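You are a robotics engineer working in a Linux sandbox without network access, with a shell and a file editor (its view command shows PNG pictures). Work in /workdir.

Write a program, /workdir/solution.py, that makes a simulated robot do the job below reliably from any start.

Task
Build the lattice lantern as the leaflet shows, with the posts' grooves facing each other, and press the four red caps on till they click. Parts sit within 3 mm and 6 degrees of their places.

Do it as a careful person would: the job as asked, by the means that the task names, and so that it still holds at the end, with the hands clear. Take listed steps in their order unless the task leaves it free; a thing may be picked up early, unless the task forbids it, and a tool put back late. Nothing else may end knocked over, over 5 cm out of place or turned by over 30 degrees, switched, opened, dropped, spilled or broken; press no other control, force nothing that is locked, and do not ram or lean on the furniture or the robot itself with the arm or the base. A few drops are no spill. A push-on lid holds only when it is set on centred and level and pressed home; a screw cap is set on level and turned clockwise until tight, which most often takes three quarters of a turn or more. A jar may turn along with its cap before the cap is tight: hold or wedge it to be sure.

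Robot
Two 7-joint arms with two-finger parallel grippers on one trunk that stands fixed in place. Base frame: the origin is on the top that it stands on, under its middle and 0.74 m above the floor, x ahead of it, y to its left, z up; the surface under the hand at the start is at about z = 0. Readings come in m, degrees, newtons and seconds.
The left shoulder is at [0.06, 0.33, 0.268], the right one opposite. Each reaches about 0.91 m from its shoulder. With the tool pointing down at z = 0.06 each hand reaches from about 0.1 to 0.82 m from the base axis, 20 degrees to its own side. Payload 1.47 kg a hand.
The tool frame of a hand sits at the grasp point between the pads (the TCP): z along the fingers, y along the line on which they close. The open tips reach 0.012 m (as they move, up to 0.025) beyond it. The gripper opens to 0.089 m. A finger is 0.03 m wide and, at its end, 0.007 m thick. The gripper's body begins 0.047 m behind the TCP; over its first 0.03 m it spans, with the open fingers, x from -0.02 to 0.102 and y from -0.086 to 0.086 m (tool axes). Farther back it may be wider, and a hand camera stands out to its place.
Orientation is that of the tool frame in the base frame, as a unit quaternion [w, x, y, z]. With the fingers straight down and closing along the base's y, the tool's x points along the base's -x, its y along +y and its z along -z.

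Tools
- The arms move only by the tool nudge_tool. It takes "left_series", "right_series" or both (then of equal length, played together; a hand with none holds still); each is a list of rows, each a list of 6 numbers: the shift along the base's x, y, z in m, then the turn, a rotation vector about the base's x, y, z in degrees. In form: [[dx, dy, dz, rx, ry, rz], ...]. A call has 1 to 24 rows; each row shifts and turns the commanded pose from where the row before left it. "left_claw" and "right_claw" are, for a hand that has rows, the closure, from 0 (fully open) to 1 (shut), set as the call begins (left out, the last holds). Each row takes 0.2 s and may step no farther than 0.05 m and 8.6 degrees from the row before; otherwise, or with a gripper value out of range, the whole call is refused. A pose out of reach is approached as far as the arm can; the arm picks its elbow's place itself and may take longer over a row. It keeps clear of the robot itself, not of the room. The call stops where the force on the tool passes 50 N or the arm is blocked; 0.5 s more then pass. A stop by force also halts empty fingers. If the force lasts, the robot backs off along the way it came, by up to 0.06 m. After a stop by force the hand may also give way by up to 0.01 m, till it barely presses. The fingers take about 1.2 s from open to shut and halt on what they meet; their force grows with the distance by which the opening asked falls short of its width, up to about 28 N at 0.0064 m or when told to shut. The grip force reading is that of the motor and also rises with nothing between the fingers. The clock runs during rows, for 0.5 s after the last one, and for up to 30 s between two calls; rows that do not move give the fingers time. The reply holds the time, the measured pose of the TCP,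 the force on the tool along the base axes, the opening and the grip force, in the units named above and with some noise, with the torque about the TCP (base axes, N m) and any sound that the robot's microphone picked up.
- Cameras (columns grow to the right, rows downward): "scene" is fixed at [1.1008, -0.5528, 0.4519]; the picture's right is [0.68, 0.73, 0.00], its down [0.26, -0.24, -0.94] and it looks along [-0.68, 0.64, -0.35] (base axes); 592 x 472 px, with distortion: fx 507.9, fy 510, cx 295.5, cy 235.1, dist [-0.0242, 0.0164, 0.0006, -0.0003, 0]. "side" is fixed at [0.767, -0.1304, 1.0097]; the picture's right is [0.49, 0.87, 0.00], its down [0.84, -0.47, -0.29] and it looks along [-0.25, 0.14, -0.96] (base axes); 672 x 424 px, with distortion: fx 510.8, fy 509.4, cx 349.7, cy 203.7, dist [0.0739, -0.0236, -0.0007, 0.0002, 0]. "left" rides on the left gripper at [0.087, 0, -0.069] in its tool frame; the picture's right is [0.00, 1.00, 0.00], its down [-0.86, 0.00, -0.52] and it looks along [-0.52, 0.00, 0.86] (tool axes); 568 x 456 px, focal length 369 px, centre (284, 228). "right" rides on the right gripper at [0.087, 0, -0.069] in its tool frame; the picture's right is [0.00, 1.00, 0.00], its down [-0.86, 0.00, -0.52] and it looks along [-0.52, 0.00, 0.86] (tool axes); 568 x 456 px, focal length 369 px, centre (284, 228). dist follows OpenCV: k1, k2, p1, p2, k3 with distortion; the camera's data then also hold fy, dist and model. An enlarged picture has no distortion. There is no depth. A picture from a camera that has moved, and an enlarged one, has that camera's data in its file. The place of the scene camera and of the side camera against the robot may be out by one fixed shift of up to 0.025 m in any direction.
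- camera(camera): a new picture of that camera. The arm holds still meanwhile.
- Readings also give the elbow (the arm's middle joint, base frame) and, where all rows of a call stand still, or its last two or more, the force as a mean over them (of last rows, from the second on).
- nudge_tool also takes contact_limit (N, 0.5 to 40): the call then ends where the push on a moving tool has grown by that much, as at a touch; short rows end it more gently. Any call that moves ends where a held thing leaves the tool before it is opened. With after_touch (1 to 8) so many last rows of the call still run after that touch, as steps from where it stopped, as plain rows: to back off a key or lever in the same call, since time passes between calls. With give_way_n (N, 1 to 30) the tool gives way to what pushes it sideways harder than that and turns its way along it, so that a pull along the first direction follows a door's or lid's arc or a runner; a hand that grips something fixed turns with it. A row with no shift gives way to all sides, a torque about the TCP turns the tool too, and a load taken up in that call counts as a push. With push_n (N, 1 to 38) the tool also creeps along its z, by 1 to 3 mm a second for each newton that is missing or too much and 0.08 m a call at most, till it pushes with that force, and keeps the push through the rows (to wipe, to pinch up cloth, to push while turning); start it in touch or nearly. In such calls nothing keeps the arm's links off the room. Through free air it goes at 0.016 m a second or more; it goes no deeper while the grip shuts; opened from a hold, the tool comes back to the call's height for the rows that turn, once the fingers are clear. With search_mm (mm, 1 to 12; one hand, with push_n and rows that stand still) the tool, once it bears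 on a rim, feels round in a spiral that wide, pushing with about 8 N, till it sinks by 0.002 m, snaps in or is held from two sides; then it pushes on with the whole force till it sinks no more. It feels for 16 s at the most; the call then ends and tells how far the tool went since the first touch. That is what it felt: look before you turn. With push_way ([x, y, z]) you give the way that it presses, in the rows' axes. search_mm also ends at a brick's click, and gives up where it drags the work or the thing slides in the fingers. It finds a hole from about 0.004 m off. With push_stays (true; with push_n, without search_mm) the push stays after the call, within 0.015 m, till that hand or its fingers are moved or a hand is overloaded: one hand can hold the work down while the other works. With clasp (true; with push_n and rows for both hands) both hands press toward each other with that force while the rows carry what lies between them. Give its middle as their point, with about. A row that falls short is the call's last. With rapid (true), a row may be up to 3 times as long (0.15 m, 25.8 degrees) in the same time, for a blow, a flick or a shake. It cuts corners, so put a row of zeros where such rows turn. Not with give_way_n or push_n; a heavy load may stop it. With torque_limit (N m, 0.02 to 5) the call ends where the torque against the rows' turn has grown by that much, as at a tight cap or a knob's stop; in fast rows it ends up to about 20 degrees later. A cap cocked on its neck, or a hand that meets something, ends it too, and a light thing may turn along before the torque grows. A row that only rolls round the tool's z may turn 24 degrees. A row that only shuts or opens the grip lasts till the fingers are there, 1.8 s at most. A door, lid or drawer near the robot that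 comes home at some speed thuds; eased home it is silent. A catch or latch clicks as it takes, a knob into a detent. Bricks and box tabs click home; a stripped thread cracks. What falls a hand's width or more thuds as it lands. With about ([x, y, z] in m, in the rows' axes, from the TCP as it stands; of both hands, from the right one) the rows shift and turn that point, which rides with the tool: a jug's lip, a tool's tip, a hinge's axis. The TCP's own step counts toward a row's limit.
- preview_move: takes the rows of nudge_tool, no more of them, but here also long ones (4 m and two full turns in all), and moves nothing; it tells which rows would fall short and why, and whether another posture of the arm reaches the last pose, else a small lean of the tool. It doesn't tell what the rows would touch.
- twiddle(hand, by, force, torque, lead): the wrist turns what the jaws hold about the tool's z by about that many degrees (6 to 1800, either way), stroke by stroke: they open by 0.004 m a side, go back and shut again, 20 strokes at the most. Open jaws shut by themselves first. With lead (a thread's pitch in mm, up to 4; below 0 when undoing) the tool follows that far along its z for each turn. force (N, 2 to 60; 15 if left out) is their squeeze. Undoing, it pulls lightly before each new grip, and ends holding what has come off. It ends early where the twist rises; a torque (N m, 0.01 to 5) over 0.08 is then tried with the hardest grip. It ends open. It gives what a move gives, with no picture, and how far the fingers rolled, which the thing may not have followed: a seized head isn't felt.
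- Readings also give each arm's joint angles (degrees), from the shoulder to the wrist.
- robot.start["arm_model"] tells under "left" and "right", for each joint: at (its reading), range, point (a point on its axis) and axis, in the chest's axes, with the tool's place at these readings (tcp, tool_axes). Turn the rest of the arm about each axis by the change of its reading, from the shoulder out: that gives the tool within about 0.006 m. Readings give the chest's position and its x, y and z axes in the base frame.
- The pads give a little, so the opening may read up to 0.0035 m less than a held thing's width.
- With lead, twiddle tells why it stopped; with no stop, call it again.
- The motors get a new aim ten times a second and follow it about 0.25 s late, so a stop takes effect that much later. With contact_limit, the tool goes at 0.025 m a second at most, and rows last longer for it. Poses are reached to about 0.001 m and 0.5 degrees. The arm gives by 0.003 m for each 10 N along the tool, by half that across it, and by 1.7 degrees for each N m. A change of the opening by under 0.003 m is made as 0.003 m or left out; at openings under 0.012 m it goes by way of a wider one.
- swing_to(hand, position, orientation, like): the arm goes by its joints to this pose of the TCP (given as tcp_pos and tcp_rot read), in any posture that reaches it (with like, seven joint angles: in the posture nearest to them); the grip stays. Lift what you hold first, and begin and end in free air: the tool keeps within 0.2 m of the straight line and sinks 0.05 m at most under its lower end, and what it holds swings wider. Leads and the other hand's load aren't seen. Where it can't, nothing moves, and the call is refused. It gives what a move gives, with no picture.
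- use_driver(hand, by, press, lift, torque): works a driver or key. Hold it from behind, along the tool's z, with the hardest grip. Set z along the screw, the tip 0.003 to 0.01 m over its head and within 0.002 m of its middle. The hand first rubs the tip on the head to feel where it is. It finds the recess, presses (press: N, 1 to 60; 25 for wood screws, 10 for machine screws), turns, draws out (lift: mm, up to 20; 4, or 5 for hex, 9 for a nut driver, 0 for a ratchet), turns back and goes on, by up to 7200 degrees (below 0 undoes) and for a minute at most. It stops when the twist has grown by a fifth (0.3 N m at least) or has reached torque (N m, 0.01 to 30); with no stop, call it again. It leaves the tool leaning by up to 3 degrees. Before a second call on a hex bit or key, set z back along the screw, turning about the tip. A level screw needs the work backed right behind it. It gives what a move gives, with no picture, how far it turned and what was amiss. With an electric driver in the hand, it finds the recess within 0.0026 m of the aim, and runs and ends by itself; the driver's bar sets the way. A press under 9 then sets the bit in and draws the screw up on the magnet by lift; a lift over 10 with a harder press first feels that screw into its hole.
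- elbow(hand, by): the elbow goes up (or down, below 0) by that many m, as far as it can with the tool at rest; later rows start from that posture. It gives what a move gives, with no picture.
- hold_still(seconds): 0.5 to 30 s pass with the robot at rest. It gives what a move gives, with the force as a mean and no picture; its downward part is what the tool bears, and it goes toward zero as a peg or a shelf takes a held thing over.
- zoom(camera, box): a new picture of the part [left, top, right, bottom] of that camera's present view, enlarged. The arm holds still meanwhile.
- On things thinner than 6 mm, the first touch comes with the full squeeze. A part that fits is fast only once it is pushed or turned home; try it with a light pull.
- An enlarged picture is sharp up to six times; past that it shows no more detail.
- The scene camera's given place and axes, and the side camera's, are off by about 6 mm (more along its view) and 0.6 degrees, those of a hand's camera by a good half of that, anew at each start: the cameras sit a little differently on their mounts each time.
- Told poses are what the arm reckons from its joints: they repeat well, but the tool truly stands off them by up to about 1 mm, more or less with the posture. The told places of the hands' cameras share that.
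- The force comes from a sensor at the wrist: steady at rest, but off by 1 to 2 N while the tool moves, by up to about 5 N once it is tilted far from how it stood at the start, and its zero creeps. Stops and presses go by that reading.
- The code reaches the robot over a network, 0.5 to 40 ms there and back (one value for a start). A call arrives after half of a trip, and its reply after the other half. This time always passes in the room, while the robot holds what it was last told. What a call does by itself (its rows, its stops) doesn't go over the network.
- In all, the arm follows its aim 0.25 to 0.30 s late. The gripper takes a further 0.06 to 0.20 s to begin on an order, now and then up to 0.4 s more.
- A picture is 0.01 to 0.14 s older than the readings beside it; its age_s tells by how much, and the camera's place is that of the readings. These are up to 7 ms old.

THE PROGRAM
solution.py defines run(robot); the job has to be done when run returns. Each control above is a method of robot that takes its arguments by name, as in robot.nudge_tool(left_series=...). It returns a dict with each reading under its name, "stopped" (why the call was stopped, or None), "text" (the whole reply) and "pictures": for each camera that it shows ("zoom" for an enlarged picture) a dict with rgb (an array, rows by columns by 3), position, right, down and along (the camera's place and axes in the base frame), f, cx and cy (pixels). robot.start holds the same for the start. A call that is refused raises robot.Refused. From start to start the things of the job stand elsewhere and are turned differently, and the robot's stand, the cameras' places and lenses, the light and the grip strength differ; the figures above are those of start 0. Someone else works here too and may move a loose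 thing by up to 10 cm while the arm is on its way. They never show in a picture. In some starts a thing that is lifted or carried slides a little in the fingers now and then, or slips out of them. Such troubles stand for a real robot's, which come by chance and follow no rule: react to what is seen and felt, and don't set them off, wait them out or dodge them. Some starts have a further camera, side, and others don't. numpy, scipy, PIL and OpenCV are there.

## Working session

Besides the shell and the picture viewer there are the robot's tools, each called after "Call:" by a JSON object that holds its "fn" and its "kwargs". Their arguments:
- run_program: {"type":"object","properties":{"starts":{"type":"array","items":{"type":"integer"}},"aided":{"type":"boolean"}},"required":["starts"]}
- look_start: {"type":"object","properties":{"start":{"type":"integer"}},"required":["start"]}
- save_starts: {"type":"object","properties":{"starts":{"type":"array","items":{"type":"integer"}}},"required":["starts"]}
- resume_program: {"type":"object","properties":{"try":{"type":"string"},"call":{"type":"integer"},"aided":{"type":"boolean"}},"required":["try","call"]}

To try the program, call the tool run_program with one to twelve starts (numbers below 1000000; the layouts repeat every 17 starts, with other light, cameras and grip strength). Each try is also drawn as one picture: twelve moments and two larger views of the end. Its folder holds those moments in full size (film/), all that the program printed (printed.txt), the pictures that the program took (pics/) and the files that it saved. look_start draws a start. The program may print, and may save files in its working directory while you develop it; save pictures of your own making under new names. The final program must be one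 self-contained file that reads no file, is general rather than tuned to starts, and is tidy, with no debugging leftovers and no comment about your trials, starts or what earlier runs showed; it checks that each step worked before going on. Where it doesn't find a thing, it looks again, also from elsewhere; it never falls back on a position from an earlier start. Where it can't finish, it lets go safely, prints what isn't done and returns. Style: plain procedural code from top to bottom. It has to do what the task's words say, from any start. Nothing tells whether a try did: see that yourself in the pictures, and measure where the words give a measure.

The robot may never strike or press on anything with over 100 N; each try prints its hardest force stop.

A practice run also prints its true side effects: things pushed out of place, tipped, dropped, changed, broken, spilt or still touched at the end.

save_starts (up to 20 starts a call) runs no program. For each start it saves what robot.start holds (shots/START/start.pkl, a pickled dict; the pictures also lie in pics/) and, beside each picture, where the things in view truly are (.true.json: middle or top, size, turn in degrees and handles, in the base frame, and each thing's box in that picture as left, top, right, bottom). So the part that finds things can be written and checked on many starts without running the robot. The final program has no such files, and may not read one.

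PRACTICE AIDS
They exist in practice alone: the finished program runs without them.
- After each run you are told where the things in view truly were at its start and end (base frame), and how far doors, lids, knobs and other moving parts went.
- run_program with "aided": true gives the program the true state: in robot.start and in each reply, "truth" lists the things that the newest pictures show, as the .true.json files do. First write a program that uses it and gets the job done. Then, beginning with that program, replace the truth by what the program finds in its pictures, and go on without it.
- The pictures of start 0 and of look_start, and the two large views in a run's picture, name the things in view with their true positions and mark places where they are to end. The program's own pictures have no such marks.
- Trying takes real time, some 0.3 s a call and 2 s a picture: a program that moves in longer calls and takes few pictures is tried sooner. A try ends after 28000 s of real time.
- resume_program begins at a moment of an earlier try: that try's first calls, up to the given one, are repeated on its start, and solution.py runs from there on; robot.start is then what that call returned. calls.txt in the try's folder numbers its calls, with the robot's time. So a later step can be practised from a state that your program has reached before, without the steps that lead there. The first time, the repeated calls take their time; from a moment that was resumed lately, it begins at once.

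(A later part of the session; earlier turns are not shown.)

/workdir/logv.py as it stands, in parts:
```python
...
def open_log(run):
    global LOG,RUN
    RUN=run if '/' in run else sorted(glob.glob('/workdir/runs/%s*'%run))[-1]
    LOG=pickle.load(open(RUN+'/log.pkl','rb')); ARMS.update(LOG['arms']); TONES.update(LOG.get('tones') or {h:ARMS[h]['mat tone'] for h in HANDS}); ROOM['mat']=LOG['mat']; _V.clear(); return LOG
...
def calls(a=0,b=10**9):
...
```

```bash
cd /workdir && cat src/70_steps.py src/80_run.py dev3.py
```

```text
# ---------------------------------------------------------------- taking and fitting a part

def push_on(hand):
    """The force on the tool at rest."""
    nudge(hand, [[0] * 6] * 2)
    return np.array(NOW[hand + "_contact_force"])


def advance(hand, pose, limit, speed=0.025):
    """Moves to a pose, but stops at a push of limit newtons. Returns how far short of the pose the tool ends."""
    start = tool(hand)
    slide(hand, pose, speed, contact_limit=limit)
    return (pose - tool(hand))[:3, 3] @ unit((pose - start)[:3, 3])


def withdraw(hand, distance=BACK):
    """Draws the hand back along its fingers."""
    slide(hand, tool(hand) @ shift(z=-distance), 0.06)


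def lift(hand, height):
    """Raises the hand by up to this much, as far as the arm reaches."""
    for rise in np.arange(height, 0.005, -0.02):
        joints, spare = solve_arm(hand, shift(z=rise) @ tool(hand), joints_now(hand))
        if spare[0] > -2 and arm_room(hand, joints)[0] > 0.005:
            return slide(hand, shift(z=rise) @ tool(hand), 0.06)


def fetch(way):
    """Takes a part in the way planned."""
    hand, part = way["hand"], way["part"]
    arm, kind, planned = ARMS[hand], part["kind"], part["pose"]
    dbg("FETCH", kind, hand, "seat", way["seat"], "cost", way["cost"], "hold", mmdeg(way["hold"]), "open", way["opening"])  #DBG
    take_turn(hand)
    open_to(hand, FULL_OPENING)
    with shunning(hand, planned @ way["grab"]):
        travel(hand, planned @ way["grab"] @ shift(z=-BACK), way["joints"])
        measure_part(hand, part)
    grab = part["pose"] @ way["grab"]
    map_room(hand, part)
    distance, angle = apart(kind, planned, part["pose"])
    if (distance > 0.012 or angle > 12 or box_room(grab, swept_hand(way["opening"])) < 0.001
            or floor_room(grab, hand_boxes(way["width"])) < 0.0003):
        raise Setback(f"the {kind} lies otherwise than it seemed")
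    glide(hand, grab @ shift(z=-BACK))
    open_to(hand, way["opening"])
    try:
        with shunning(hand, grab):
            close_in(hand, part, grab, way["width"])
    except Setback:
        ROOM["fumbled"].append((kind, part["pose"]))
        open_to(hand, way["opening"])
        slide(hand, grab @ shift(z=-BACK), 0.06)
        raise
    arm.update(held=part, hold=way["hold"], width=way["width"], seat=way["seat"], tries=0)
    lift(hand, 0.05 + np.ptp(carry(part["pose"], SHAPES[kind]["corners"])[:, 2]))


def close_in(hand, part, grab, width):
    """Brings the open fingers round a part, after a last look at it, and shuts them."""
    kind = part["kind"]
    glide(hand, grab @ shift(z=-0.045))
    view = snap(hand, around(kind, part["pose"], 0.006))
    motion, support, _ = fit([view], [(kind, part["pose"])], standing(part), (1.5, 1.5, 0.5, 0.5, 0.5, 2))
    dbg("last look", apart(kind, part["pose"], motion @ part["pose"])[0] * 1000, support)  #DBG
    if support < 0.3 or apart(kind, part["pose"], motion @ part["pose"])[0] > 0.003:
        raise Setback(f"the {kind} has moved")
    if advance(hand, grab @ shift(z=-0.004), 5) > 0.002 or advance(hand, grab, 5, 0.008) > 0.002:
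        raise Setback(f"the fingers met something beside the {kind}")
    nudge(hand, [[0] * 6], **{hand + "_claw": 1.0})
    dbg("gripped", NOW[hand + "_width"], "off", step_to(hand, grab) * [1e3, 1e3, 1e3, 1, 1, 1], NOW[hand + "_contact_force"])  #DBG
    if abs(NOW[hand + "_width"] - width) > 0.0035:
        raise Setback(f"the fingers did not close on the {kind} as they should")


def drag(part, way):
    """Draws a part along under the tips of the shut fingers."""
    hand, touch, (corner, end) = way["hand"], way["touch"], way["path"]
    dbg("DRAG", hand, mmdeg(touch), corner * 1000, end * 1000, way["cost"])  #DBG
    ARMS[hand]["shunned"].append(touch)
    take_turn(hand)
    open_to(hand, 0)
    travel(hand, touch @ shift(z=-BACK), way["joints"])
    if advance(hand, touch @ shift(z=-0.008), 4) > 0.002 or advance(hand, touch @ shift(z=0.006), 2, 0.004) < 0.0015:
        withdraw(hand)
        raise Lost(f"the {part['kind']} is not felt where it was seen")
    dbg("touched", step_to(hand, touch) * 1000)  #DBG
    for leg in (corner, end - corner):
        count = int(np.ceil(norm(leg) / 0.006))
        if count:
            nudge(hand, [[0] * 6] + [[*leg / count, 0, 0, 0]] * count, push_n=6, push_way=[0, 0, -1])
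            dbg("leg", step_to(hand, touch) * 1000, NOW[hand + "_contact_force"])  #DBG
    withdraw(hand)
    part["pose"] = shift(*end) @ part["pose"]
    inspect(part)


def let_go(hand):
    """Opens the fingers as far as there is room for and draws them back."""
    arm = ARMS[hand]
    arm["held"]["pose"] = tool(hand) @ arm["hold"]
    widths = [min(arm["width"] + play, FULL_OPENING) for play in (0.024, 0.014, RELEASE)]
    open_to(hand, next((width for width in widths if box_room(tool(hand), swept_hand(width)) > 0.002), widths[-1]))
    arm["held"] = None
    withdraw(hand)


def feel_in(hand, kind, goal):
    """Lowers the held part into its seat's mouth, trying a little to each side where it lands on the rim."""
    arm, depth = ARMS[hand], STEPS[kind]["depth"]
    arm["tries"] += 1
    for x, y in TRIALS[(arm["tries"] - 1) % len(TRIALS)]:
        aim = shift(*goal[:3, :3] @ [x, y, 0] * STEPS[kind]["play"]) @ goal @ inv(arm["hold"])
        for above in (0.008, 0.004, 0.002):
            if advance(hand, shift(z=depth + above) @ aim, 4, 0.025 if above > 0.005 else 0.01) > 0.0025:
                raise Setback(f"the {kind} met something above its seat")
        free = push_on(hand)
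        off = step_to(hand, shift(z=depth + 0.002) @ aim) * [1e3, 1e3, 1e3, 1, 1, 1]  #DBG
        short = advance(hand, shift(z=depth - 0.006) @ aim, 3, 0.003)
        dbg("feel", (x, y), "off", off, "sunk", 6 - short * 1000, "force", push_on(hand) - free, (np.array(NOW[hand + "_moment"]) * 100))  #DBG
        if short < 0.003:
            return aim, free
        slide(hand, shift(z=0.006) @ tool(hand), 0.03)
    raise Setback(f"the {kind} did not go in")


def push_home(hand, kind, aim, free, rise):
    """Lowers a part that has entered its seat until it is home, or as far as the fingers may go."""
    end = shift(z=rise if rise else -0.0015) @ aim
    while tool(hand)[2, 3] > end[2, 3] + 0.007:
        if advance(hand, shift(z=max(tool(hand)[2, 3] - end[2, 3] - 0.03, 0.004)) @ end, 8) > 0.0015:
            break
    for limit in (5, 15, 30):
        short = advance(hand, end, limit, 0.005)
        push = push_on(hand)[2] - free[2]
        dbg("push", limit, "short", short * 1000, "force", np.array(NOW[hand + "_contact_force"]) - free)  #DBG
        if short < 0.0026:
            break
    nudge(hand, [[0, 0, max(push, 0) / STIFFNESS, 0, 0, 0]])


def press(part, home):
    """Presses a part down from above with shut fingers. Returns the hand, and how far above its seat the part ends."""
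    kind, goal = part["kind"], loose("base")[0]["pose"] @ home
    top = [0, dict(cup=0.0226, frame=0.055).get(kind, 0), SHAPES[kind]["corners"][:, 2].max()]
    poses = np.array([shift(*carry(part["pose"], top)) @ pointing(heading(goal) + yaw) @ shift(z=-finger_tip(0))
                      for yaw in range(0, 360, 30)])
    ways = []
    for hand in HANDS:
        map_room(hand, part, parked=True)
        costs, (_, drawn, _) = access(hand, poses, 0.02)
        ways += [dict(hand=hand, pose=pose, joints=joints, cost=cost + np.abs(joints - joints_now(hand)).max() / 200)
                 for pose, joints, cost in zip(poses, drawn, costs) if box_room(pose, swept_hand(0)) > 0.003]
    way = min(ways, key=cost_of, default=dict(cost=np.inf))
    if way["cost"] == np.inf:
        raise Setback(f"the {kind} cannot be pressed")
    hand, pose = way["hand"], way["pose"]
    take_turn(hand)
    open_to(hand, 0)
    with shunning(hand, pose):
        travel(hand, pose @ shift(z=-BACK), way["joints"])
    for back in (0.025, 0.008):
        advance(hand, pose @ shift(z=-back), 5)
    free = push_on(hand)[2]
    for force in (18, 29, 38) if kind == "cap" else (18,):
        advance(hand, pose @ shift(z=0.03), max(force + free - push_on(hand)[2], 2), 0.004)
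        dbg("stage", force, NOW[hand + "_contact_force"], NOW["clicks"])  #DBG
        if NOW["clicks"]:
            break
    proud = tool(hand)[2, 3] - finger_tip(0) - carry(goal, top)[2]
    dbg("pressed", kind, hand, "by", (pose[2, 3] - tool(hand)[2, 3]) * 1000, "proud", proud * 1000, push_on(hand), NOW["clicks"])  #DBG
    slide(hand, pose @ shift(z=-BACK), 0.06)
    return hand, proud


def settle(hand, part, seat, home):
    """Checks a part in its seat, and presses it home if it is not. A cap is home once it has clicked."""
    kind = part["kind"]
    aside, proud, angle = measure_fit(hand, part, home)
    for _ in range(3):
        if aside > 0.005 or angle > 12 or (NOW["clicks"] if kind == "cap" else proud < 0.002):
            break
        hand, proud = press(part, home)
        if not NOW["clicks"]:
            aside, _, angle = measure_fit(hand, part, home)
    if kind == "cap" and NOW["clicks"]:
        part["pose"] = loose("base")[0]["pose"] @ home
    elif aside > 0.003 or proud > 0.002 or angle > 5:
        part["misfit"] = True
        raise Setback(f"the {kind} does not sit right")
    elif kind == "cap":
        print("A cap was pressed down fully, but no click was heard.")
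    part.update(seat=seat, home=home)


def deliver(hand):
    """Builds the held part in, or lays it down where it can be taken better."""
    arm = ARMS[hand]
    part, kind = arm["held"], arm["held"]["kind"]
    take_turn(hand)
    ways = seating(hand, kind, arm["hold"], arm["width"]) if arm["seat"] is not None and arm["tries"] < 5 else {}
    if not ways:
        return lay_down(hand)
    seat = arm["seat"] if arm["seat"] in ways else min(ways, key=lambda number: ways[number]["cost"])
    way, hover = ways[seat], shift(z=STEPS[kind]["depth"] + HOVER)
    dbg("DELIVER", kind, "seat", seat, "rise", way["rise"], "q", way["joints"].round())  #DBG
    with shunning(hand, way["goal"] @ inv(arm["hold"])):
        travel(hand, hover @ way["goal"] @ inv(arm["hold"]), way["joints"])
        goal, home = measure_seat(hand, kind, way["goal"])
        glide(hand, hover @ goal @ inv(arm["hold"]))
        if not measure_hold(hand, goal[:3, 3] + [0, 0, STEPS[kind]["depth"]]):
            arm["tries"] += 2
            raise Setback(f"the {kind} is not seen in the hand")
    NOW["clicks"] = 0
    try:
        push_home(hand, kind, *feel_in(hand, kind, goal), way["rise"])
    except Setback:
        lift(hand, HOVER)
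        raise
    let_go(hand)
    settle(hand, part, seat, home)


def lay_down(hand):
    """Lays the held part on a free spot of the mat."""
    arm, way = ARMS[hand], stopover(hand)
    if way is None:
        raise Setback("there is no free spot")
    part = arm["held"]
    dbg("LAY DOWN", mmdeg(way["goal"]), way["rise"])  #DBG
    map_room(hand)
    with shunning(hand, way["goal"] @ inv(arm["hold"])):
        travel(hand, shift(z=0.025 + HOVER) @ way["goal"] @ inv(arm["hold"]), way["joints"])
    measure_hold(hand, way["goal"][:3, 3])
    pose = shift(z=way["rise"]) @ way["goal"] @ inv(arm["hold"])
    advance(hand, shift(z=0.005) @ pose, 5)
    advance(hand, pose, 3, 0.005)
    let_go(hand)
    part["pose"] = way["goal"]


# ---------------------------------------------------------------- the job

def holder():
    """The hand that holds a part, or None. A part that has left the fingers is looked for."""
    for hand, arm in ARMS.items():
        if arm["held"]:
            push_on(hand)
            if NOW[hand + "_width"] > max(arm["width"] / 3, 0.003):
                return hand
            part, arm["held"] = arm["held"], None
            PARTS[:] = [known for known in PARTS if known is not part]
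            raise Lost(f"the {part['kind']} has left the fingers")
    return None


def look_again(kind, variant):
    """Surveys the work area anew, and finds the lantern and the loose parts in it."""
    views = survey(variant)
    if not measure_lantern(views):
        base = loose("base")[0]["pose"]
        for found in find(views, "base", 1, standing(*built()), ROOM["mat"], MAT_HALF):
            for part in built():
                part["pose"] = like("frame", found, base) @ inv(base) @ part["pose"]
    take_stock(views, [*STEPS], [(kind, goals[0]) for goals in free_seats(kind).values()])


def work_on(kind):
    """Does the next thing that brings a part of this kind nearer to its seat."""
    hand = holder()
    if hand:
        return deliver(hand)
    if not loose(kind):
        raise Lost(f"no {kind} is seen")
    for part, (seat, goals) in product(loose(kind), free_seats(kind).items()):
        distance, angle = apart(kind, goals[0], part["pose"])
        if distance < 0.006 and angle < 10 and "misfit" not in part:
            home = inv(loose("base")[0]["pose"]) @ like(kind, goals[0], part["pose"])
            part.update(pose=like(kind, part["pose"], goals[0]), misfit=True)
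            NOW["clicks"] = 0
            return settle(press(part, home)[0], part, seat, home)
    way, stuck = choose(kind)
    for part in loose(kind):
        on_table = carry(part["pose"], SHAPES[kind]["corners"])[:, 2].min() < MAT_TOP / 2
        if "inspected" not in part and (on_table or any(part is one for one in stuck)):
            return inspect(part)
    for part in stuck:
        plan = dragging(part)
        if plan:
            return drag(part, plan)
    if way is None:
        raise Lost(f"no {kind} can be gripped where it lies")
    fetch(way)


def build(kind):
    """Fits all parts of one kind. Returns whether it could."""
    lost, surveys = False, 0
    for _ in range(20 + 8 * COUNTS[kind]):
        if not free_seats(kind):
            break
        try:
            if lost:
                look_again(kind, surveys)
                lost, surveys = False, surveys + 1
            work_on(kind)
        except Setback as setback:
            print(f"Trying again: {setback}.")
            dbg("SETBACK", setback)  #DBG
            lost = isinstance(setback, Lost)
    return not free_seats(kind)


def stand_clear():
    """Lays down what a hand still holds, and parks both arms."""
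    for _ in range(4):
        with suppress(Setback):
            hand = holder()
            if hand:
                take_turn(hand)
                lay_down(hand)
    for hand in HANDS * 2:
        with suppress(Setback):
            park(hand)


def run(robot):
    to_do = list(STEPS)
    try:
        get_ready(robot)
        while to_do and build(to_do[0]):
            to_do.pop(0)
    except Setback as setback:
        print(f"Giving up: {setback}.")
    stand_clear()
    print(f"Not done: {', '.join(to_do)}." if to_do else "The lantern is built.")



# ================= development only
import pickle, time as _time, traceback as _tb
np.set_printoptions(precision=1,suppress=True,linewidth=220)
NOW['calls']=0; FITS=[]; CALLS=[]; EVENTS=[]
def mmdeg(T):
    x=untwist(T); return '(%.1f %.1f %.1f|%.2f %.2f %.2f)'%(*(x[:3]*1e3),*np.degrees(x[3:]))
def dbg(*a):
    if a[0]=='SETBACK': NOW['setbacks']=NOW.get('setbacks',0)+1
    with open('dbg.txt','a') as f: print('[%d %.0fs]'%(NOW['calls'],NOW.get('time_s',0)),*[round(float(x),4) if isinstance(x,(float,np.floating)) else x for x in a],file=f)
_KIND={'oak lantern base':'base','red candle cup':'cup','battery candle':'candle','grooved walnut post':'post','lattice panel':'panel','maple rail':'rail','oak top frame':'frame'}
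def versus(kind,poses):
    out=''
    for p in poses:
        m=carry(p,SHAPES[kind]['middle']); ts=[t for t in NOW.get('truth',[]) if _KIND.get(t['name'])==kind and 'centre' in t]
        if ts:
            t=min(ts,key=lambda t:norm(m-t['centre'])); out+=' vs truth %s yaw %.1f'%(((m-t['centre'])*1e3).round(1).tolist(),(heading(p)-t.get('yaw',0)+45)%90-45)
    return out
_call=call
def call(name,**k):
    NOW['calls']+=1
    try: r=_call(name,**k)
    except Exception as e:
        dbg('REFUSED',name,e); NOW['calls']-=1; raise
    CALLS.append((NOW['calls'],name,k,{a:b for a,b in r.items() if a not in('pictures','arm_model')}))
    if 'truth' in r: NOW['truth']=r['truth']
    if r.get('stopped') and 'as much as was asked' not in r['stopped']: dbg('STOPPED',name,r['stopped'])
    for a in r:
        if 'sound' in a or 'heard' in a: dbg('SOUND',a,r[a])
    if name in('nudge_tool','swing_to') and 'left_joint angles' in r and 'left' in ARMS and 'tree' in ROOM:
        lf=[p for p in PARTS if p['kind']=='leaflet']
        if lf:
            d=norm(carry(lf[0]['pose'],SHAPES['leaflet']['skin'])[:,None]-arm_balls('left',joints_now('left'))[0][None],axis=2).min()-BALL
            if d<0.006: dbg('NEAR LEAFLET',d,joints_now('left'))
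    return r
_fit=fit
def _slim(v): return {a:b for a,b in v.items() if a in('pose','f','centre','camera','hands','tool','width','held','call')}
def fit(views,items,others,spread,pivot=None,**k):
    r=_fit(views,items,others,spread,pivot,**k)
    FITS.append(dict(at=NOW['calls'],who=_tb.extract_stack(limit=2)[0].name,views=[_slim(v) for v in views],items=items,others=others,spread=spread,pivot=pivot,result=r)); return r
import copy as _copy
SNAPS={}; MAXSET=8; RESUME=None
_holder=holder
def holder():
    SNAPS[NOW['calls']]=_copy.deepcopy((PARTS,{h:{k:v for k,v in a.items() if k!='lens'} for h,a in ARMS.items()},{k:v for k,v in ROOM.items() if k not in('tree','cloud','scene')}))
    dbg('-- checkpoint')
    if NOW.get('setbacks',0)>MAXSET: raise RuntimeError('too many setbacks')
    return _holder()
_get_ready=get_ready
def get_ready(robot):
    global RESUME
    if robot.start['time_s']<0.5: return _get_ready(robot)
    def _t(r): return min(abs(float(l.split()[1])-robot.start['time_s']) for l in open('/workdir/runs/%s/calls.txt'%r[0]) if l.split()[0]==str(r[1]))
    RESUME=min(RESUME,key=_t); dbg('resume',RESUME,_t(RESUME))
    L=pickle.load(open('/workdir/runs/%s/log.pkl'%RESUME[0],'rb')); P,A,R=L['snaps'][RESUME[1]]; old='tones' not in L; R.setdefault('doubted',[]); R.setdefault('fumbled',[])
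    if old:
        st=pickle.load(open('/workdir/shots/%s/start.pkl'%RESUME[0].split('start')[1],'rb')); L['scene']=dict(to_view(st['pictures']['scene']),error=np.eye(4)); L['tones']={h:A[h]['mat tone'] for h in A}; L['tones']['scene']=mat_tone([L['scene']['image']]); [a.setdefault('tries',0) for a in A.values()]; [L['arms'][h].update(lens=to_view(st['pictures'][h])) for h in A]
    TONES.update(L['tones']); ROOM['scene']=L['scene']
    PARTS[:]=P; ARMS.update({h:dict(A[h],lens=L['arms'][h]['lens']) for h in A}); ROOM.update(R); NOW.update(robot.start,robot=robot,clicks=0,calls=RESUME[1]); make_shapes(); make_grips(); nudge('left',[[0]*6])
    if old: place_scene_camera()
    HOOK()
def HOOK(): pass
def dump():
    pickle.dump(dict(fits=FITS,calls=CALLS,arms=ARMS,parts=PARTS,mat=ROOM.get('mat'),snaps=SNAPS,tones=TONES,scene=ROOM.get('scene'),survey=NOW.get('dbg survey')),open('log.pkl','wb'))
_run=run
def run(robot):
    t=_time.time()
    try: _run(robot)
    except Exception: print(_tb.format_exc())
    dump(); print('real',round(_time.time()-t),'cpu',round(_time.process_time()),'calls',NOW['calls'],'sim',NOW.get('time_s'))
```

```bash
cd /workdir && cat runs/021_start50/printed.txt; grep -n "FETCH frame" runs/021_start50/dbg.txt | head -1; awk '/FETCH frame/{f=1} f' runs/021_start50/dbg.txt | cut -c1-260 | head -120
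```

```text
Trying again: the candle has moved.
Trying again: the candle is not where it was.
Trying again: the post lies otherwise than it seemed.
Trying again: the rail lies otherwise than it seemed.
Trying again: the rail lies otherwise than it seemed.
Trying again: the rail has left the fingers.
Trying again: the rail lies otherwise than it seemed.
Trying again: the arm was stopped on its way.
Trying again: the frame has left the fingers.
Trying again: no frame can be gripped where it lies.
Trying again: no frame can be gripped where it lies.
Trying again: the fingers met something beside the frame.
Trying again: the fingers met something beside the frame.
Trying again: the fingers met something beside the frame.
Trying again: the lantern is not where it was.
Trying again: the lantern is not where it was.
Traceback (most recent call last):
  File "solution.py", line 2066, in run
    try: _run(robot)
         ~~~~^^^^^^^
  File "solution.py", line 1991, in run
    while to_do and build(to_do[0]):
                    ~~~~~^^^^^^^^^^
  File "solution.py", line 1966, in build
    work_on(kind)
    ~~~~~~~^^^^^^
  File "solution.py", line 1930, in work_on
    hand = holder()
  File "solution.py", line 2045, in holder
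    if NOW.get('setbacks',0)>MAXSET: raise RuntimeError('too many setbacks')
                                     ^^^^^^^^^^^^^^^^^^^^^^^^^^^^^^^^^^^^^^^
RuntimeError: too many setbacks

real 2936 cpu 261 calls 1212 sim 1598.8
352:[952 1265s] FETCH frame left seat 0 cost 0.173 hold (0.0 -55.0 25.6|-0.00 -180.00 -0.00) open 0.066
[952 1265s] FETCH frame left seat 0 cost 0.173 hold (0.0 -55.0 25.6|-0.00 -180.00 -0.00) open 0.066
[961 1273s]    scores frame [(1.68, 0), (1.67, 0), (0.88, 0), (0.83, 0), (0.39, 0), (0.78, 0.1)]
[961 1273s] measured frame (457.8 -18.3 12.7|-0.11 -0.08 90.37) -> (457.6 -18.1 11.9|-0.08 0.20 0.62) 
[966 1278s] last look 0.0628 0.9752
[969 1284s] gripped 0.042 off [-0.1 -0.2 -0.5 -0.2  0.4 -0. ] [0.2, -0.5, -0.9]
[970 1286s] -- checkpoint
[971 1286s] DELIVER frame seat 0 rise 0.0 q [-25. -16.   0. 128.   0.  67.  64.]
[973 1290s] STOPPED swing_to stopped (left hand): the held thing left the tool; the commanded pose is now the measured one
[973 1290s] SOUND heard thud
[973 1290s] SETBACK the arm was stopped on its way
[973 1290s] -- checkpoint
[974 1290s] SETBACK the frame has left the fingers
[1000 1319s] lantern ('(0.1 -0.0 1.3|-0.00 -0.00 -0.53)', 0.55) ('(0.1 -0.0 1.3|-0.00 -0.00 -0.53)', 0.56)
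[1000 1319s] stock frame 1 of 1 (382.3 -396.1 -0.3|0.61 0.89 89.73)
[1000 1319s] stock cap 4 of 4 (664.5 437.2 22.2|-120.45 -0.25 118.14) (601.3 483.8 22.4|-84.73 60.14 82.06) (643.8 244.4 24.6|-28.76 89.91 30.49) (613.1 325.1 22.7|-114.35 -31.31 114.00)
[1000 1319s] stock roof 1 of 1 (664.4 121.8 13.0|0.70 0.83 75.25)
[1000 1319s] -- checkpoint
[1007 1333s]    scores frame [(0.84, 0), (0.83, 0), (0.72, 0), (0.69, 0), (0.67, 0), (0.77, 0.1), (0.73, 0.1), (0.47, 0.1)]
[1007 1333s] measured frame (382.3 -396.1 -0.3|0.61 0.89 89.73) -> (380.0 -423.0 -5.3|3.13 -3.50 90.46) 
[1007 1333s] -- checkpoint
[1007 1333s] SETBACK no frame can be gripped where it lies
[1034 1366s] lantern ('(0.0 0.8 -1.1|-0.00 0.00 -0.19)', 0.52) ('(0.1 0.8 -1.1|-0.00 0.00 -0.22)', 0.52)
[1034 1366s] stock frame 1 of 1 (634.9 641.1 2.1|-1.84 -2.30 90.14)
[1034 1366s] stock cap 4 of 4 (601.7 484.1 21.7|-84.38 60.01 81.76) (643.3 243.9 23.7|-31.35 87.58 33.29) (664.4 437.6 21.6|-123.01 0.44 115.04) (613.5 325.5 21.8|-115.34 -30.02 113.48)
[1034 1366s] stock roof 1 of 1 (664.2 121.7 12.8|-0.37 1.80 75.06)
[1034 1366s] -- checkpoint
[1042 1381s]    scores frame [(0.86, 0), (0.78, 0), (0.78, 0), (0.68, 0), (0.58, 0), (0.76, 0.1), (0.75, 0.1), (0.69, 0.1)]
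[1042 1381s] measured frame (634.9 641.1 2.1|-1.84 -2.30 90.14) -> (642.8 635.8 -8.1|0.32 2.65 89.66) 
[1042 1381s] -- checkpoint
[1042 1381s] SETBACK no frame can be gripped where it lies
[1069 1415s] lantern ('(-0.8 -1.6 0.7|0.00 -0.00 0.34)', 0.54) ('(-0.9 -1.6 0.7|0.00 -0.00 0.34)', 0.52)
[1069 1415s] stock frame 1 of 1 (471.6 164.9 167.1|0.22 -11.62 0.94)
[1069 1415s] stock cap 4 of 4 (602.2 483.2 19.3|-80.09 53.30 94.32) (663.6 436.2 23.1|-123.07 13.02 120.97) (644.4 243.6 21.4|-31.12 79.02 35.98) (612.2 324.7 23.1|-117.15 -29.62 114.28)
[1069 1415s] stock roof 1 of 1 (664.1 121.7 12.8|1.35 -0.39 74.80)
[1069 1415s] -- checkpoint
[1069 1415s] FETCH frame left seat 0 cost 0.2267 hold (0.0 -55.0 25.6|180.00 -0.00 -0.00) open 0.066
[1077 1430s]    scores frame [(1.04, 0), (0.63, 0), (0.61, 0), (0.59, 0), (0.97, 0.1), (0.56, 0.1), (0.54, 0.1)]
[1077 1430s] measured frame (471.6 164.9 167.1|0.22 -11.62 0.94) -> (472.5 165.9 166.4|-0.21 -11.37 0.91) 
[1082 1436s] last look 1.115 0.4184
[1085 1442s] SETBACK the fingers met something beside the frame
[1085 1442s] -- checkpoint
[1085 1442s] FETCH frame left seat 0 cost 0.2336 hold (0.0 55.0 25.6|-0.00 -180.00 0.00) open 0.066
[1094 1453s]    scores frame [(1.15, 0), (1.04, 0.1)]
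[1094 1453s] measured frame (472.5 165.9 166.4|-0.21 -11.37 0.91) -> (477.0 165.5 166.9|0.05 -11.63 0.56) 
[1099 1458s] last look 0.8841 0.4348
[1102 1464s] SETBACK the fingers met something beside the frame
[1102 1464s] -- checkpoint
[1102 1464s] FETCH frame left seat 0 cost 0.2393 hold (0.0 55.0 25.6|180.00 -0.00 -0.00) open 0.066
[1111 1474s]    scores frame [(1.12, 0), (0.65, 0), (0.63, 0), (0.57, 0), (0.97, 0.1), (0.53, 0.1), (0.53, 0.1)]
[1111 1474s] measured frame (477.0 165.5 166.9|0.05 -11.63 0.56) -> (475.2 165.5 166.6|0.03 -11.79 0.58) 
[1116 1478s] last look 0.3339 0.4179
[1119 1485s] SETBACK the fingers met something beside the frame
[1119 1485s] -- checkpoint
[1127 1494s]    scores frame [(1.17, 0), (1.04, 0), (0.62, 0), (0.56, 0), (0.47, 0), (1.08, 0.1), (1.06, 0.1), (0.93, 0.1)]
[1127 1494s] measured frame (475.2 165.5 166.6|0.03 -11.79 0.58) -> (474.6 165.8 166.7|-0.41 -11.73 0.40) 
[1127 1494s] -- checkpoint
[1127 1494s] FETCH frame left seat 0 cost 0.2799 hold (1.3 55.0 25.4|178.46 -0.00 -23.49) open 0.066
[1134 1502s]    scores frame [(0.9, 0), (0.6, 0), (0.81, 0.1), (0.52, 0.1)]
[1134 1502s] measured frame (474.6 165.8 166.7|-0.41 -11.73 0.40) -> (472.5 165.7 166.1|0.11 -11.72 0.41) 
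[1139 1507s] last look 0.2905 0.3736
[1142 1512s] gripped 0.042 off [-1.5 -0.4 -5.7  0.6  0.3  0.1] [0.9, -0.4, 7.0]
[1143 1515s] -- checkpoint
[1144 1516s] DELIVER frame seat 0 rise 0.0 q [-13.   4.   0. 106.  -3.  85. -13.]
[1152 1524s] lantern ('(0.4 1.0 -0.1|-0.00 0.00 -0.04)', 0.04) ('(0.5 1.3 -0.0|-0.00 0.00 0.13)', 0.05)
[1152 1524s] SETBACK the lantern is not where it was
[1177 1553s] lantern ('(-0.1 0.6 0.1|0.00 0.00 0.49)', 0.65) ('(-0.1 0.7 -0.0|0.00 0.00 0.49)', 0.65)
[1177 1553s] stock cap 3 of 4 (599.5 483.0 22.3|-82.72 67.32 82.23) (610.5 324.7 22.8|-119.10 -30.67 113.19) (642.7 243.2 21.2|-32.28 80.79 35.77)
[1177 1553s] stock roof 1 of 1 (664.5 121.8 12.9|0.46 0.48 75.18)
[1177 1553s] -- checkpoint
[1179 1562s] DELIVER frame seat 0 rise 0.0 q [-26.   9.   0. 101.  14.  78.  59.]
[1187 1572s] lantern ('(0.9 -0.7 -0.4|0.00 -0.00 0.26)', 0.07) ('(1.2 -1.0 -0.1|-0.00 0.00 0.71)', 0.07)
[1187 1572s] SETBACK the lantern is not where it was
[1212 1599s] lantern ('(0.4 0.9 -0.5|0.00 -0.00 -0.76)', 0.72) ('(0.4 0.9 -0.6|0.00 -0.00 -0.79)', 0.71)
[1212 1599s] stock cap 2 of 4 (646.6 243.0 21.0|-30.70 77.58 36.89) (613.7 325.9 23.6|-120.78 -30.85 111.10)
[1212 1599s] stock roof 1 of 1 (653.2 103.3 47.9|-77.15 95.14 28.52)
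[1212 1599s] -- checkpoint
```

```bash
cd /workdir && cat logv.py simplan.py ends.py /tmp/ed.py; ls runs/021_start50 runs/021_start50/film
```

```text
exec(open('/workdir/off.py').read())
def dbg(*a): print(*a)
def mmdeg(T):
    x=untwist(T); return '(%.1f %.1f %.1f|%.2f %.2f %.2f)'%(*(x[:3]*1e3),*np.degrees(x[3:]))
def open_log(run):
    global LOG,RUN
    RUN=run if '/' in run else sorted(glob.glob('/workdir/runs/%s*'%run))[-1]
    LOG=pickle.load(open(RUN+'/log.pkl','rb')); ARMS.update(LOG['arms']); TONES.update(LOG.get('tones') or {h:ARMS[h]['mat tone'] for h in HANDS}); ROOM['mat']=LOG['mat']; _V.clear(); return LOG
_V={}
def picfile(n):
    fs=sorted(glob.glob(RUN+'/pics/*.png'),key=lambda f:int(f.split('/')[-1].split('_')[0])); fs=[f for f in fs if not f.split('/')[-1].startswith('000')]
    pics=[c[0] for c in LOG['calls'] if c[1] in('camera','zoom')]
    return fs[pics.index(n)+len(fs)-len(pics)]
def full(v):
    v=dict(v); v['image']=np.float32(cv2.imread(picfile(v['call']))[...,::-1])
    v.setdefault('camera',v.get('hand'))
    if v['camera']=='scene':
        v['clear']=np.ones(v['image'].shape[:2],np.float32)
        for T,w in v['hands']:
            for c in carry(T,box_corners(hand_boxes(w))): blank_out(v,c)
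        return v
    a=ARMS[v['camera']]; keep=a['mount']; a['mount']=inv(v['tool'])@v['pose']; mount_view(v); a['mount']=keep
    return v
def calls(a=0,b=10**9):
    for n,name,k,r in LOG['calls']:
        if a<=n<=b:
            h=k.get('hand') or k.get('camera') or ('left' if 'left_series' in k else 'right')
            s=''
            if name=='nudge_tool':
                R=np.array(k[h+'_series']); s='%d rows sum %s'%(len(R),np.r_[R.sum(0)[:3]*1e3,R.sum(0)[3:]].round(1).tolist())+''.join(' %s=%s'%(x,np.round(y,3)) for x,y in k.items() if 'series' not in x)
            if name=='swing_to': s='like %s'%np.round(k['like']).astype(int).tolist()
            if h+'_tcp_pos' in r: s+=' -> %s F%s M%s w%.1f'%((np.array(r[h+'_tcp_pos'])*1e3).round(1).tolist(),r[h+'_contact_force'],r[h+'_moment'],r[h+'_width']*1e3)+(' q%s'%np.round(r[h+'_joint angles']).astype(int).tolist() if name=='swing_to' else '')
            print(n,name[:5],h[0],s,(r.get('stopped') or '')[-60:])
def fits_at(n,who=None): return [f for f in LOG['fits'] if f['at']==n and (who is None or f['who']==who)]
def show(f,s=1,crop=None,moved=True):
    items=[(k,(f['result'][0] if moved else np.eye(4))@p) for k,p in f['items']]
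    return [draw(full(v),items,f['others']+v['held'],s=s,crop=crop) for v in f['views']]
def restore(n):
    import copy
    P,A,R=copy.deepcopy(LOG['snaps'][n]); PARTS[:]=P; [ARMS[h].update(A[h]) for h in A]; ROOM.update(R); ROOM['scene']=LOG.get('scene')
    for c in LOG['calls']:
        if c[0]<=n: NOW.update(c[3])
    if 'grips' not in SHAPES['cup']: make_grips()
def versus(*a): return ''
# offline: plan the whole build on a logged survey
exec(open('/workdir/logv.py').read())
def dbg(*a): pass
make_grips()
def load(run):
    open_log(run); V=[full(v) for v in LOG['survey']]
    st=pickle.load(open('/workdir/shots/1/start.pkl','rb'))
    for h in HANDS:
        ARMS[h].update(read_arm(st,h),shunned=[],held=None,calibrated=True)
        NOW[h+'_joint angles']=ARMS[h]['rest']*ARMS[h]['sign']; NOW[h+'_width']=FULL_OPENING
    PARTS[:]=[]; ROOM['unknown up to']=0; ROOM['doubted']=[]; ROOM['fumbled']=[]; take_stock(V,tuple(COUNTS)); return V
def pitch(T): return round(np.degrees(np.arccos(-T[2,2])))
def simulate():
  for kind in STEPS:
    while free_seats(kind):
        t=time.time()
        if not loose(kind): print(kind,'missing'); break
        w=choose(kind)[0]; t=time.time()-t
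        if w is None:
            print(kind,'NO PICK',[mmdeg(p['pose']) for p in loose(kind)]); p=loose(kind)[0]; s,g=next(iter(free_seats(kind).items())); p.update(seat=s,pose=g[0]); continue
        h,p=w['hand'],w['part']; g=p['pose']@w['grab']; A=ARMS[h]
        map_room(h,parked=True); NOW[h+'_width']=FULL_OPENING; r0=route(h,A['rest'],w['joints'])
        A.update(held=p,hold=w['hold'],width=w['width']); map_room(h,parked=True); NOW[h+'_width']=w['width']
        t2=time.time(); pl=seating(h,kind,w['hold'],w['width']).get(w['seat']) if w['seat'] is not None else stopover(h); t2=time.time()-t2
        if pl is None: print(kind,'NO PLACE'); s,gg=next(iter(free_seats(kind).items())); p.update(seat=s,pose=gg[0]); A['held']=None; continue
        for up in (0.15,0.12,0.09,0.06):
            j,sp=solve_arm(h,shift(z=up)@g,w['joints'])
            if sp[0]>0: break
        r1=route(h,j[0],pl['joints'])
        print('%s %s seat %s cost %.1f pitch %d>%d open %.0f rise %.0f routes %s %s q%s>%s %.1fs %.1fs'%(kind,h[0],w['seat'],w['cost'],pitch(g),pitch(pl['goal']@inv(w['hold'])),(w['opening']-w['width'])*1e3,pl['rise']*1e3,r0 and len(r0),r1 and len(r1),w['joints'].round().astype(int).tolist(),pl['joints'].round().astype(int).tolist(),t,t2))
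        A['held']=None; p['pose']=squared(kind,pl['goal'])
        if w['seat'] is not None: p['seat']=w['seat']
if __name__=='__main__':
  for r in sys.argv[1:]:
    print('==',r); load(r); simulate()
import cv2,sys,glob,numpy as np
runs=sorted(glob.glob('/workdir/runs/%s_start*'%sys.argv[1]),key=lambda r:int(r.split('start')[1]))
T=[]
for r in runs:
    im=cv2.imread(sorted(glob.glob(r+'/film/*.png'))[-1])
    im=cv2.resize(im,None,fx=400/im.shape[1],fy=400/im.shape[1],interpolation=cv2.INTER_AREA); im=np.pad(im,((0,max(0,330-im.shape[0])),(0,0),(0,0)))[:330]
    cv2.putText(im,r.split('start')[1],(4,20),0,0.7,(0,255,255),2); T.append(im)
while len(T)%4: T.append(T[0]*0)
cv2.imwrite('v/a.png',np.vstack([np.hstack(T[i:i+4]) for i in range(0,len(T),4)]))
def sub(f,a,b,n=1):
    s=open('/workdir/src/'+f).read(); assert s.count(a)>=1,(f,a); assert n==0 or s.count(a)==n,(f,a,s.count(a)); open('/workdir/src/'+f,'w').write(s.replace(a,b))
import re
def setfn(f,name,new):
    """replace (or delete) a top-level function"""
    s=open('/workdir/src/'+f).read()
    m=re.search(r'^def %s\(.*?(?=^\S|\Z)'%name,s,re.S|re.M) if False else None
    lines=s.split('\n'); i=[k for k,l in enumerate(lines) if l.startswith('def %s('%name)]; assert len(i)==1,(f,name,i); i=i[0]; j=i+1
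    while j<len(lines) and (lines[j]=='' or lines[j][0]==' '): j+=1
    out=lines[:i]+(new.strip('\n').split('\n')+['',''] if new.strip() else [])+lines[j:]
    open('/workdir/src/'+f,'w').write('\n'.join(out).rstrip('\n')+'\n\n\n')
runs/021_start50:
calls.txt
dbg.txt
film
film.png
log.pkl
pics
printed.txt
solution.py

runs/021_start50/film:
00_0s.png
01_34s.png
02_93s.png
03_169s.png
04_235s.png
05_403s.png
06_554s.png
07_845s.png
08_990s.png
09_1157s.png
10_1426s.png
11_1599s.png
```

View /workdir/runs/021_start50/film.png

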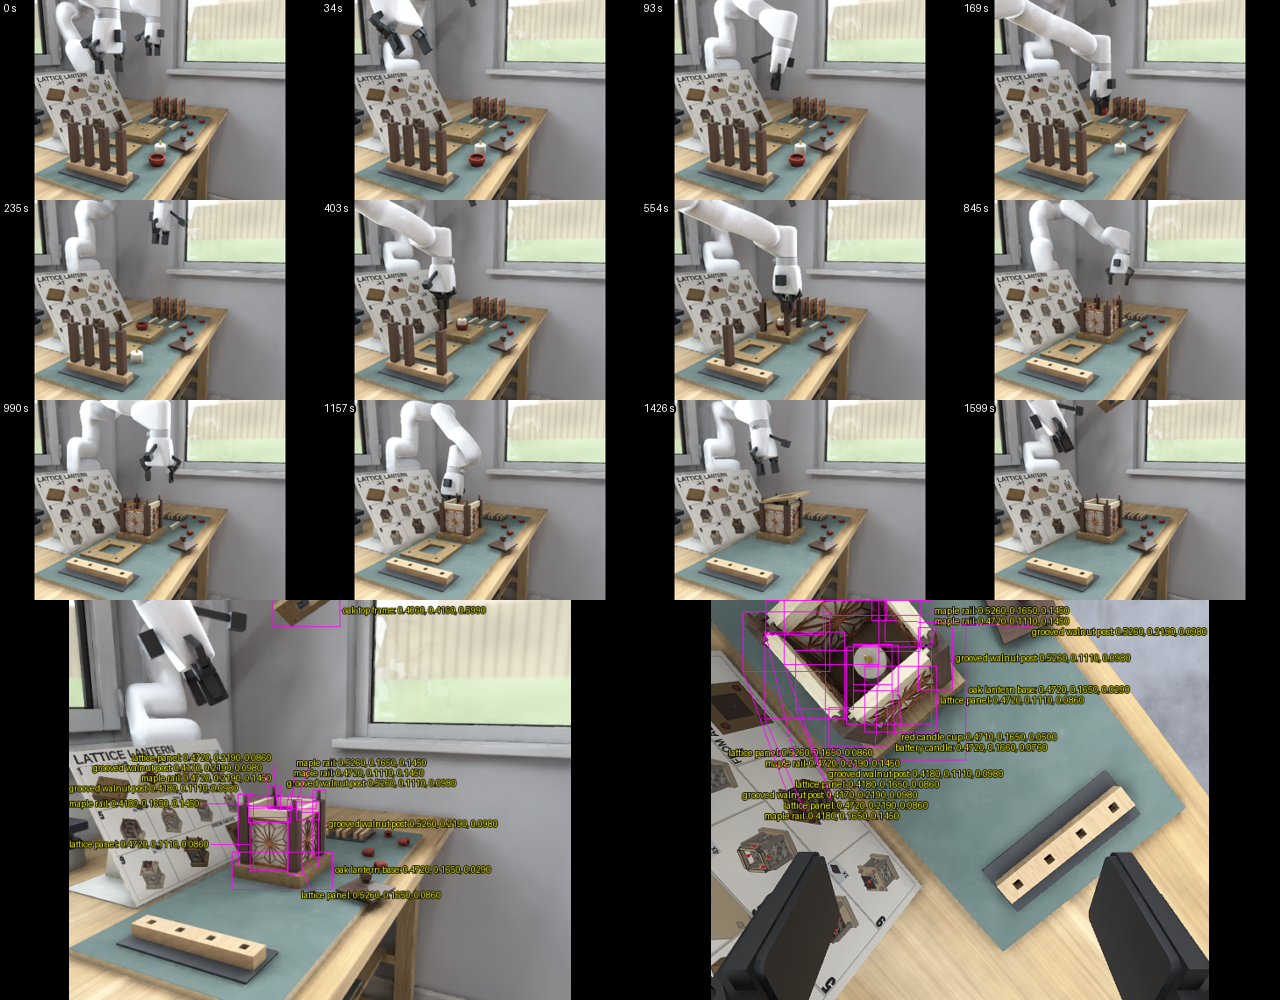

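```bash
cd /workdir && cat > /tmp/a.py <<'E'
exec(open('/workdir/logv.py').read())
open_log('021_start50'); calls(964,976)
for n,name,k,r in LOG['calls']:
    if n in (969,970,972,973): print(n,r['text'][:700])
E
python /tmp/a.py
```

```text
964 nudge l 3 rows sum [-0.2, -0.1, -44.6, 0.4, 0.0, 0.5] -> [402.4, -19.0, 82.8] F[0.5, -1.0, -1.3] M[0.16, 0.06, -0.01] w66.5 
965 nudge l 1 rows sum [0.0, 0.0, 0.0, 0.0, 0.0, 0.0] -> [402.4, -18.9, 82.7] F[0.4, -0.8, -1.3] M[0.13, 0.06, -0.01] w66.5 
966 zoom l  
967 nudge l 9 rows sum [0.3, 0.2, -41.0, 0.1, -0.1, -0.0] contact_limit=5 -> [402.0, -18.8, 41.4] F[0.5, -0.9, -1.5] M[0.15, 0.07, -0.02] w66.5 
968 nudge l 3 rows sum [0.7, 0.1, -3.7, 0.1, -0.1, -0.0] contact_limit=5 -> [402.8, -18.4, 38.0] F[0.7, -0.8, -1.5] M[0.14, 0.1, -0.01] w66.5 
969 nudge l 1 rows sum [0.0, 0.0, 0.0, 0.0, 0.0, 0.0] left_claw=1.0 -> [402.8, -18.5, 38.2] F[0.2, -0.5, -0.9] M[0.26, -0.08, 0.06] w42.0 
970 nudge l 6 rows sum [0.0, 0.0, 60.7, 0.0, 0.0, 0.0] -> [402.5, -18.3, 98.0] F[0.5, -1.0, -2.4] M[0.16, 0.14, -0.02] w42.0 
971 nudge l 2 rows sum [0.0, 0.0, 0.0, 0.0, 0.0, 0.0] -> [402.4, -18.4, 98.5] F[0.4, -0.9, -2.4] M[0.16, 0.13, -0.01] w42.0 
972 swing l like [43, 4, 2, 113, 0, 63, -44] -> [403.0, -18.7, 219.2] F[0.8, -0.7, -2.6] M[0.13, 0.18, -0.02] w42.0 q[42, 4, 3, 113, 0, 63, -44] 
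973 swing l like [25, -17, 0, 119, 0, 77, -64] -> [416.9, 163.4, 318.1] F[0.6, -0.7, -1.5] M[0.13, 0.09, -0.02] w15.5 q[25, -17, 0, 119, 0, 78, -64] ng left the tool; the commanded pose is now the measured one
974 nudge l 2 rows sum [0.0, 0.0, 0.0, 0.0, 0.0, 0.0] -> [416.8, 163.3, 317.9] F[0.6, -0.8, -1.6] M[0.15, 0.09, -0.02] w0.0 
975 nudge l 1 rows sum [0.0, 0.0, 0.0, 0.0, 0.0, 0.0] left_claw=0.0 -> [416.9, 163.3, 317.9] F[0.8, -0.9, -1.5] M[0.15, 0.11, -0.01] w88.7 
976 swing l like [4, -2, 0, 91, 0, 96, 5] -> [493.9, 295.5, 396.2] F[0.7, -1.0, -1.0] M[0.17, 0.11, -0.03] w88.7 q[10, -2, -5, 91, 0, 96, 5] 
969 time_s: 1283.8
left_tcp_pos: [0.4028, -0.0185, 0.0382]
left_tcp_rot: [-0.002, 0.711, -0.703, 0.001]
left_contact_force: [0.2, -0.5, -0.9]
left_mean force: [0.5, -0.76, -1.13]
left_moment: [0.26, -0.08, 0.06]
left_width: 0.042
left_grip_force: 27.5
left_joint angles: [44.0, 21.0, 1.6, 124.4, -1.4, 34.6, -42.8]
left_elbow: [0.1701, 0.2222, 0.5229]
right_tcp_pos: [0.3616, -0.4627, 0.6073]
right_tcp_rot: [-0.041, 0.973, -0.114, 0.196]
right_contact_force: [0.6, 0.5, -0.4]
right_mean force: [0.49, 0.49, -0.34]
right_moment: [-0.08, 0.01, -0.03]
right_width: 0.0887
right_grip_force: 0.1
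right_joint angles: [30.0, -32.3, -29.2, 80.3, -14.2, 104.4, 8.5]
right_elbow: [-0.029, -0.411, 0.54]
left joint
970 time_s: 1285.6
left_tcp_pos: [0.4025, -0.0183, 0.098]
left_tcp_rot: [-0.001, 0.711, -0.703, -0.003]
left_contact_force: [0.5, -1.0, -2.4]
left_moment: [0.16, 0.14, -0.02]
left_width: 0.042
left_grip_force: 27.4
left_joint angles: [43.3, 14.0, 2.3, 122.5, -0.9, 43.9, -43.1]
left_elbow: [0.147, 0.2451, 0.5401]
right_tcp_pos: [0.3616, -0.4627, 0.6073]
right_tcp_rot: [-0.041, 0.973, -0.114, 0.196]
right_contact_force: [0.5, 0.6, -0.4]
right_moment: [-0.09, 0.0, -0.04]
right_width: 0.0887
right_grip_force: 0.0
right_joint angles: [30.0, -32.3, -29.2, 80.3, -14.2, 104.4, 8.5]
right_elbow: [-0.029, -0.411, 0.54]
left joints allow a turn about the tool's z of: [140.0, -260.0]
chest position: [-0.000
972 time_s: 1287.8
left_tcp_pos: [0.403, -0.0187, 0.2192]
left_tcp_rot: [-0.001, 0.711, -0.703, -0.002]
left_contact_force: [0.8, -0.7, -2.6]
left_moment: [0.13, 0.18, -0.02]
left_width: 0.042
left_grip_force: 27.0
left_joint angles: [42.4, 4.4, 3.2, 113.1, -0.4, 62.7, -43.6]
left_elbow: [0.113, 0.2769, 0.556]
right_tcp_pos: [0.3616, -0.4626, 0.6073]
right_tcp_rot: [-0.041, 0.973, -0.114, 0.196]
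right_contact_force: [0.4, 0.5, -0.5]
right_moment: [-0.08, -0.02, -0.03]
right_width: 0.0887
right_grip_force: 0.2
right_joint angles: [30.0, -32.2, -29.2, 80.2, -14.2, 104.4, 8.5]
right_elbow: [-0.029, -0.411, 0.54]
chest position: [-0.0001, -0.0, 0.2682]
chest axes: [[1.0, 0.0, 0.0], [0.0, 1.0, 0.0], 
973 time_s: 1289.5
left_tcp_pos: [0.4169, 0.1634, 0.3181]
left_tcp_rot: [-0.001, 0.711, -0.703, 0.0]
left_contact_force: [0.6, -0.7, -1.5]
left_moment: [0.13, 0.09, -0.02]
left_width: 0.0155
left_grip_force: 0.8
left_joint angles: [25.2, -16.6, -0.1, 119.1, -0.1, 77.5, -64.2]
left_elbow: [0.0299, 0.3441, 0.5641]
right_tcp_pos: [0.3619, -0.4622, 0.6071]
right_tcp_rot: [-0.041, 0.973, -0.114, 0.196]
right_contact_force: [0.3, 0.5, -0.4]
right_moment: [-0.08, -0.02, -0.03]
right_width: 0.0887
right_grip_force: 0.1
right_joint angles: [30.0, -32.3, -29.2, 80.3, -14.2, 104.3, 8.6]
right_elbow: [-0.029, -0.411, 0.54]
chest position: [-0.0001, -0.0, 0.2682]
chest axes: [[1.0, 0.0, 0.0], [0.0, 1.0, 0.0]
```

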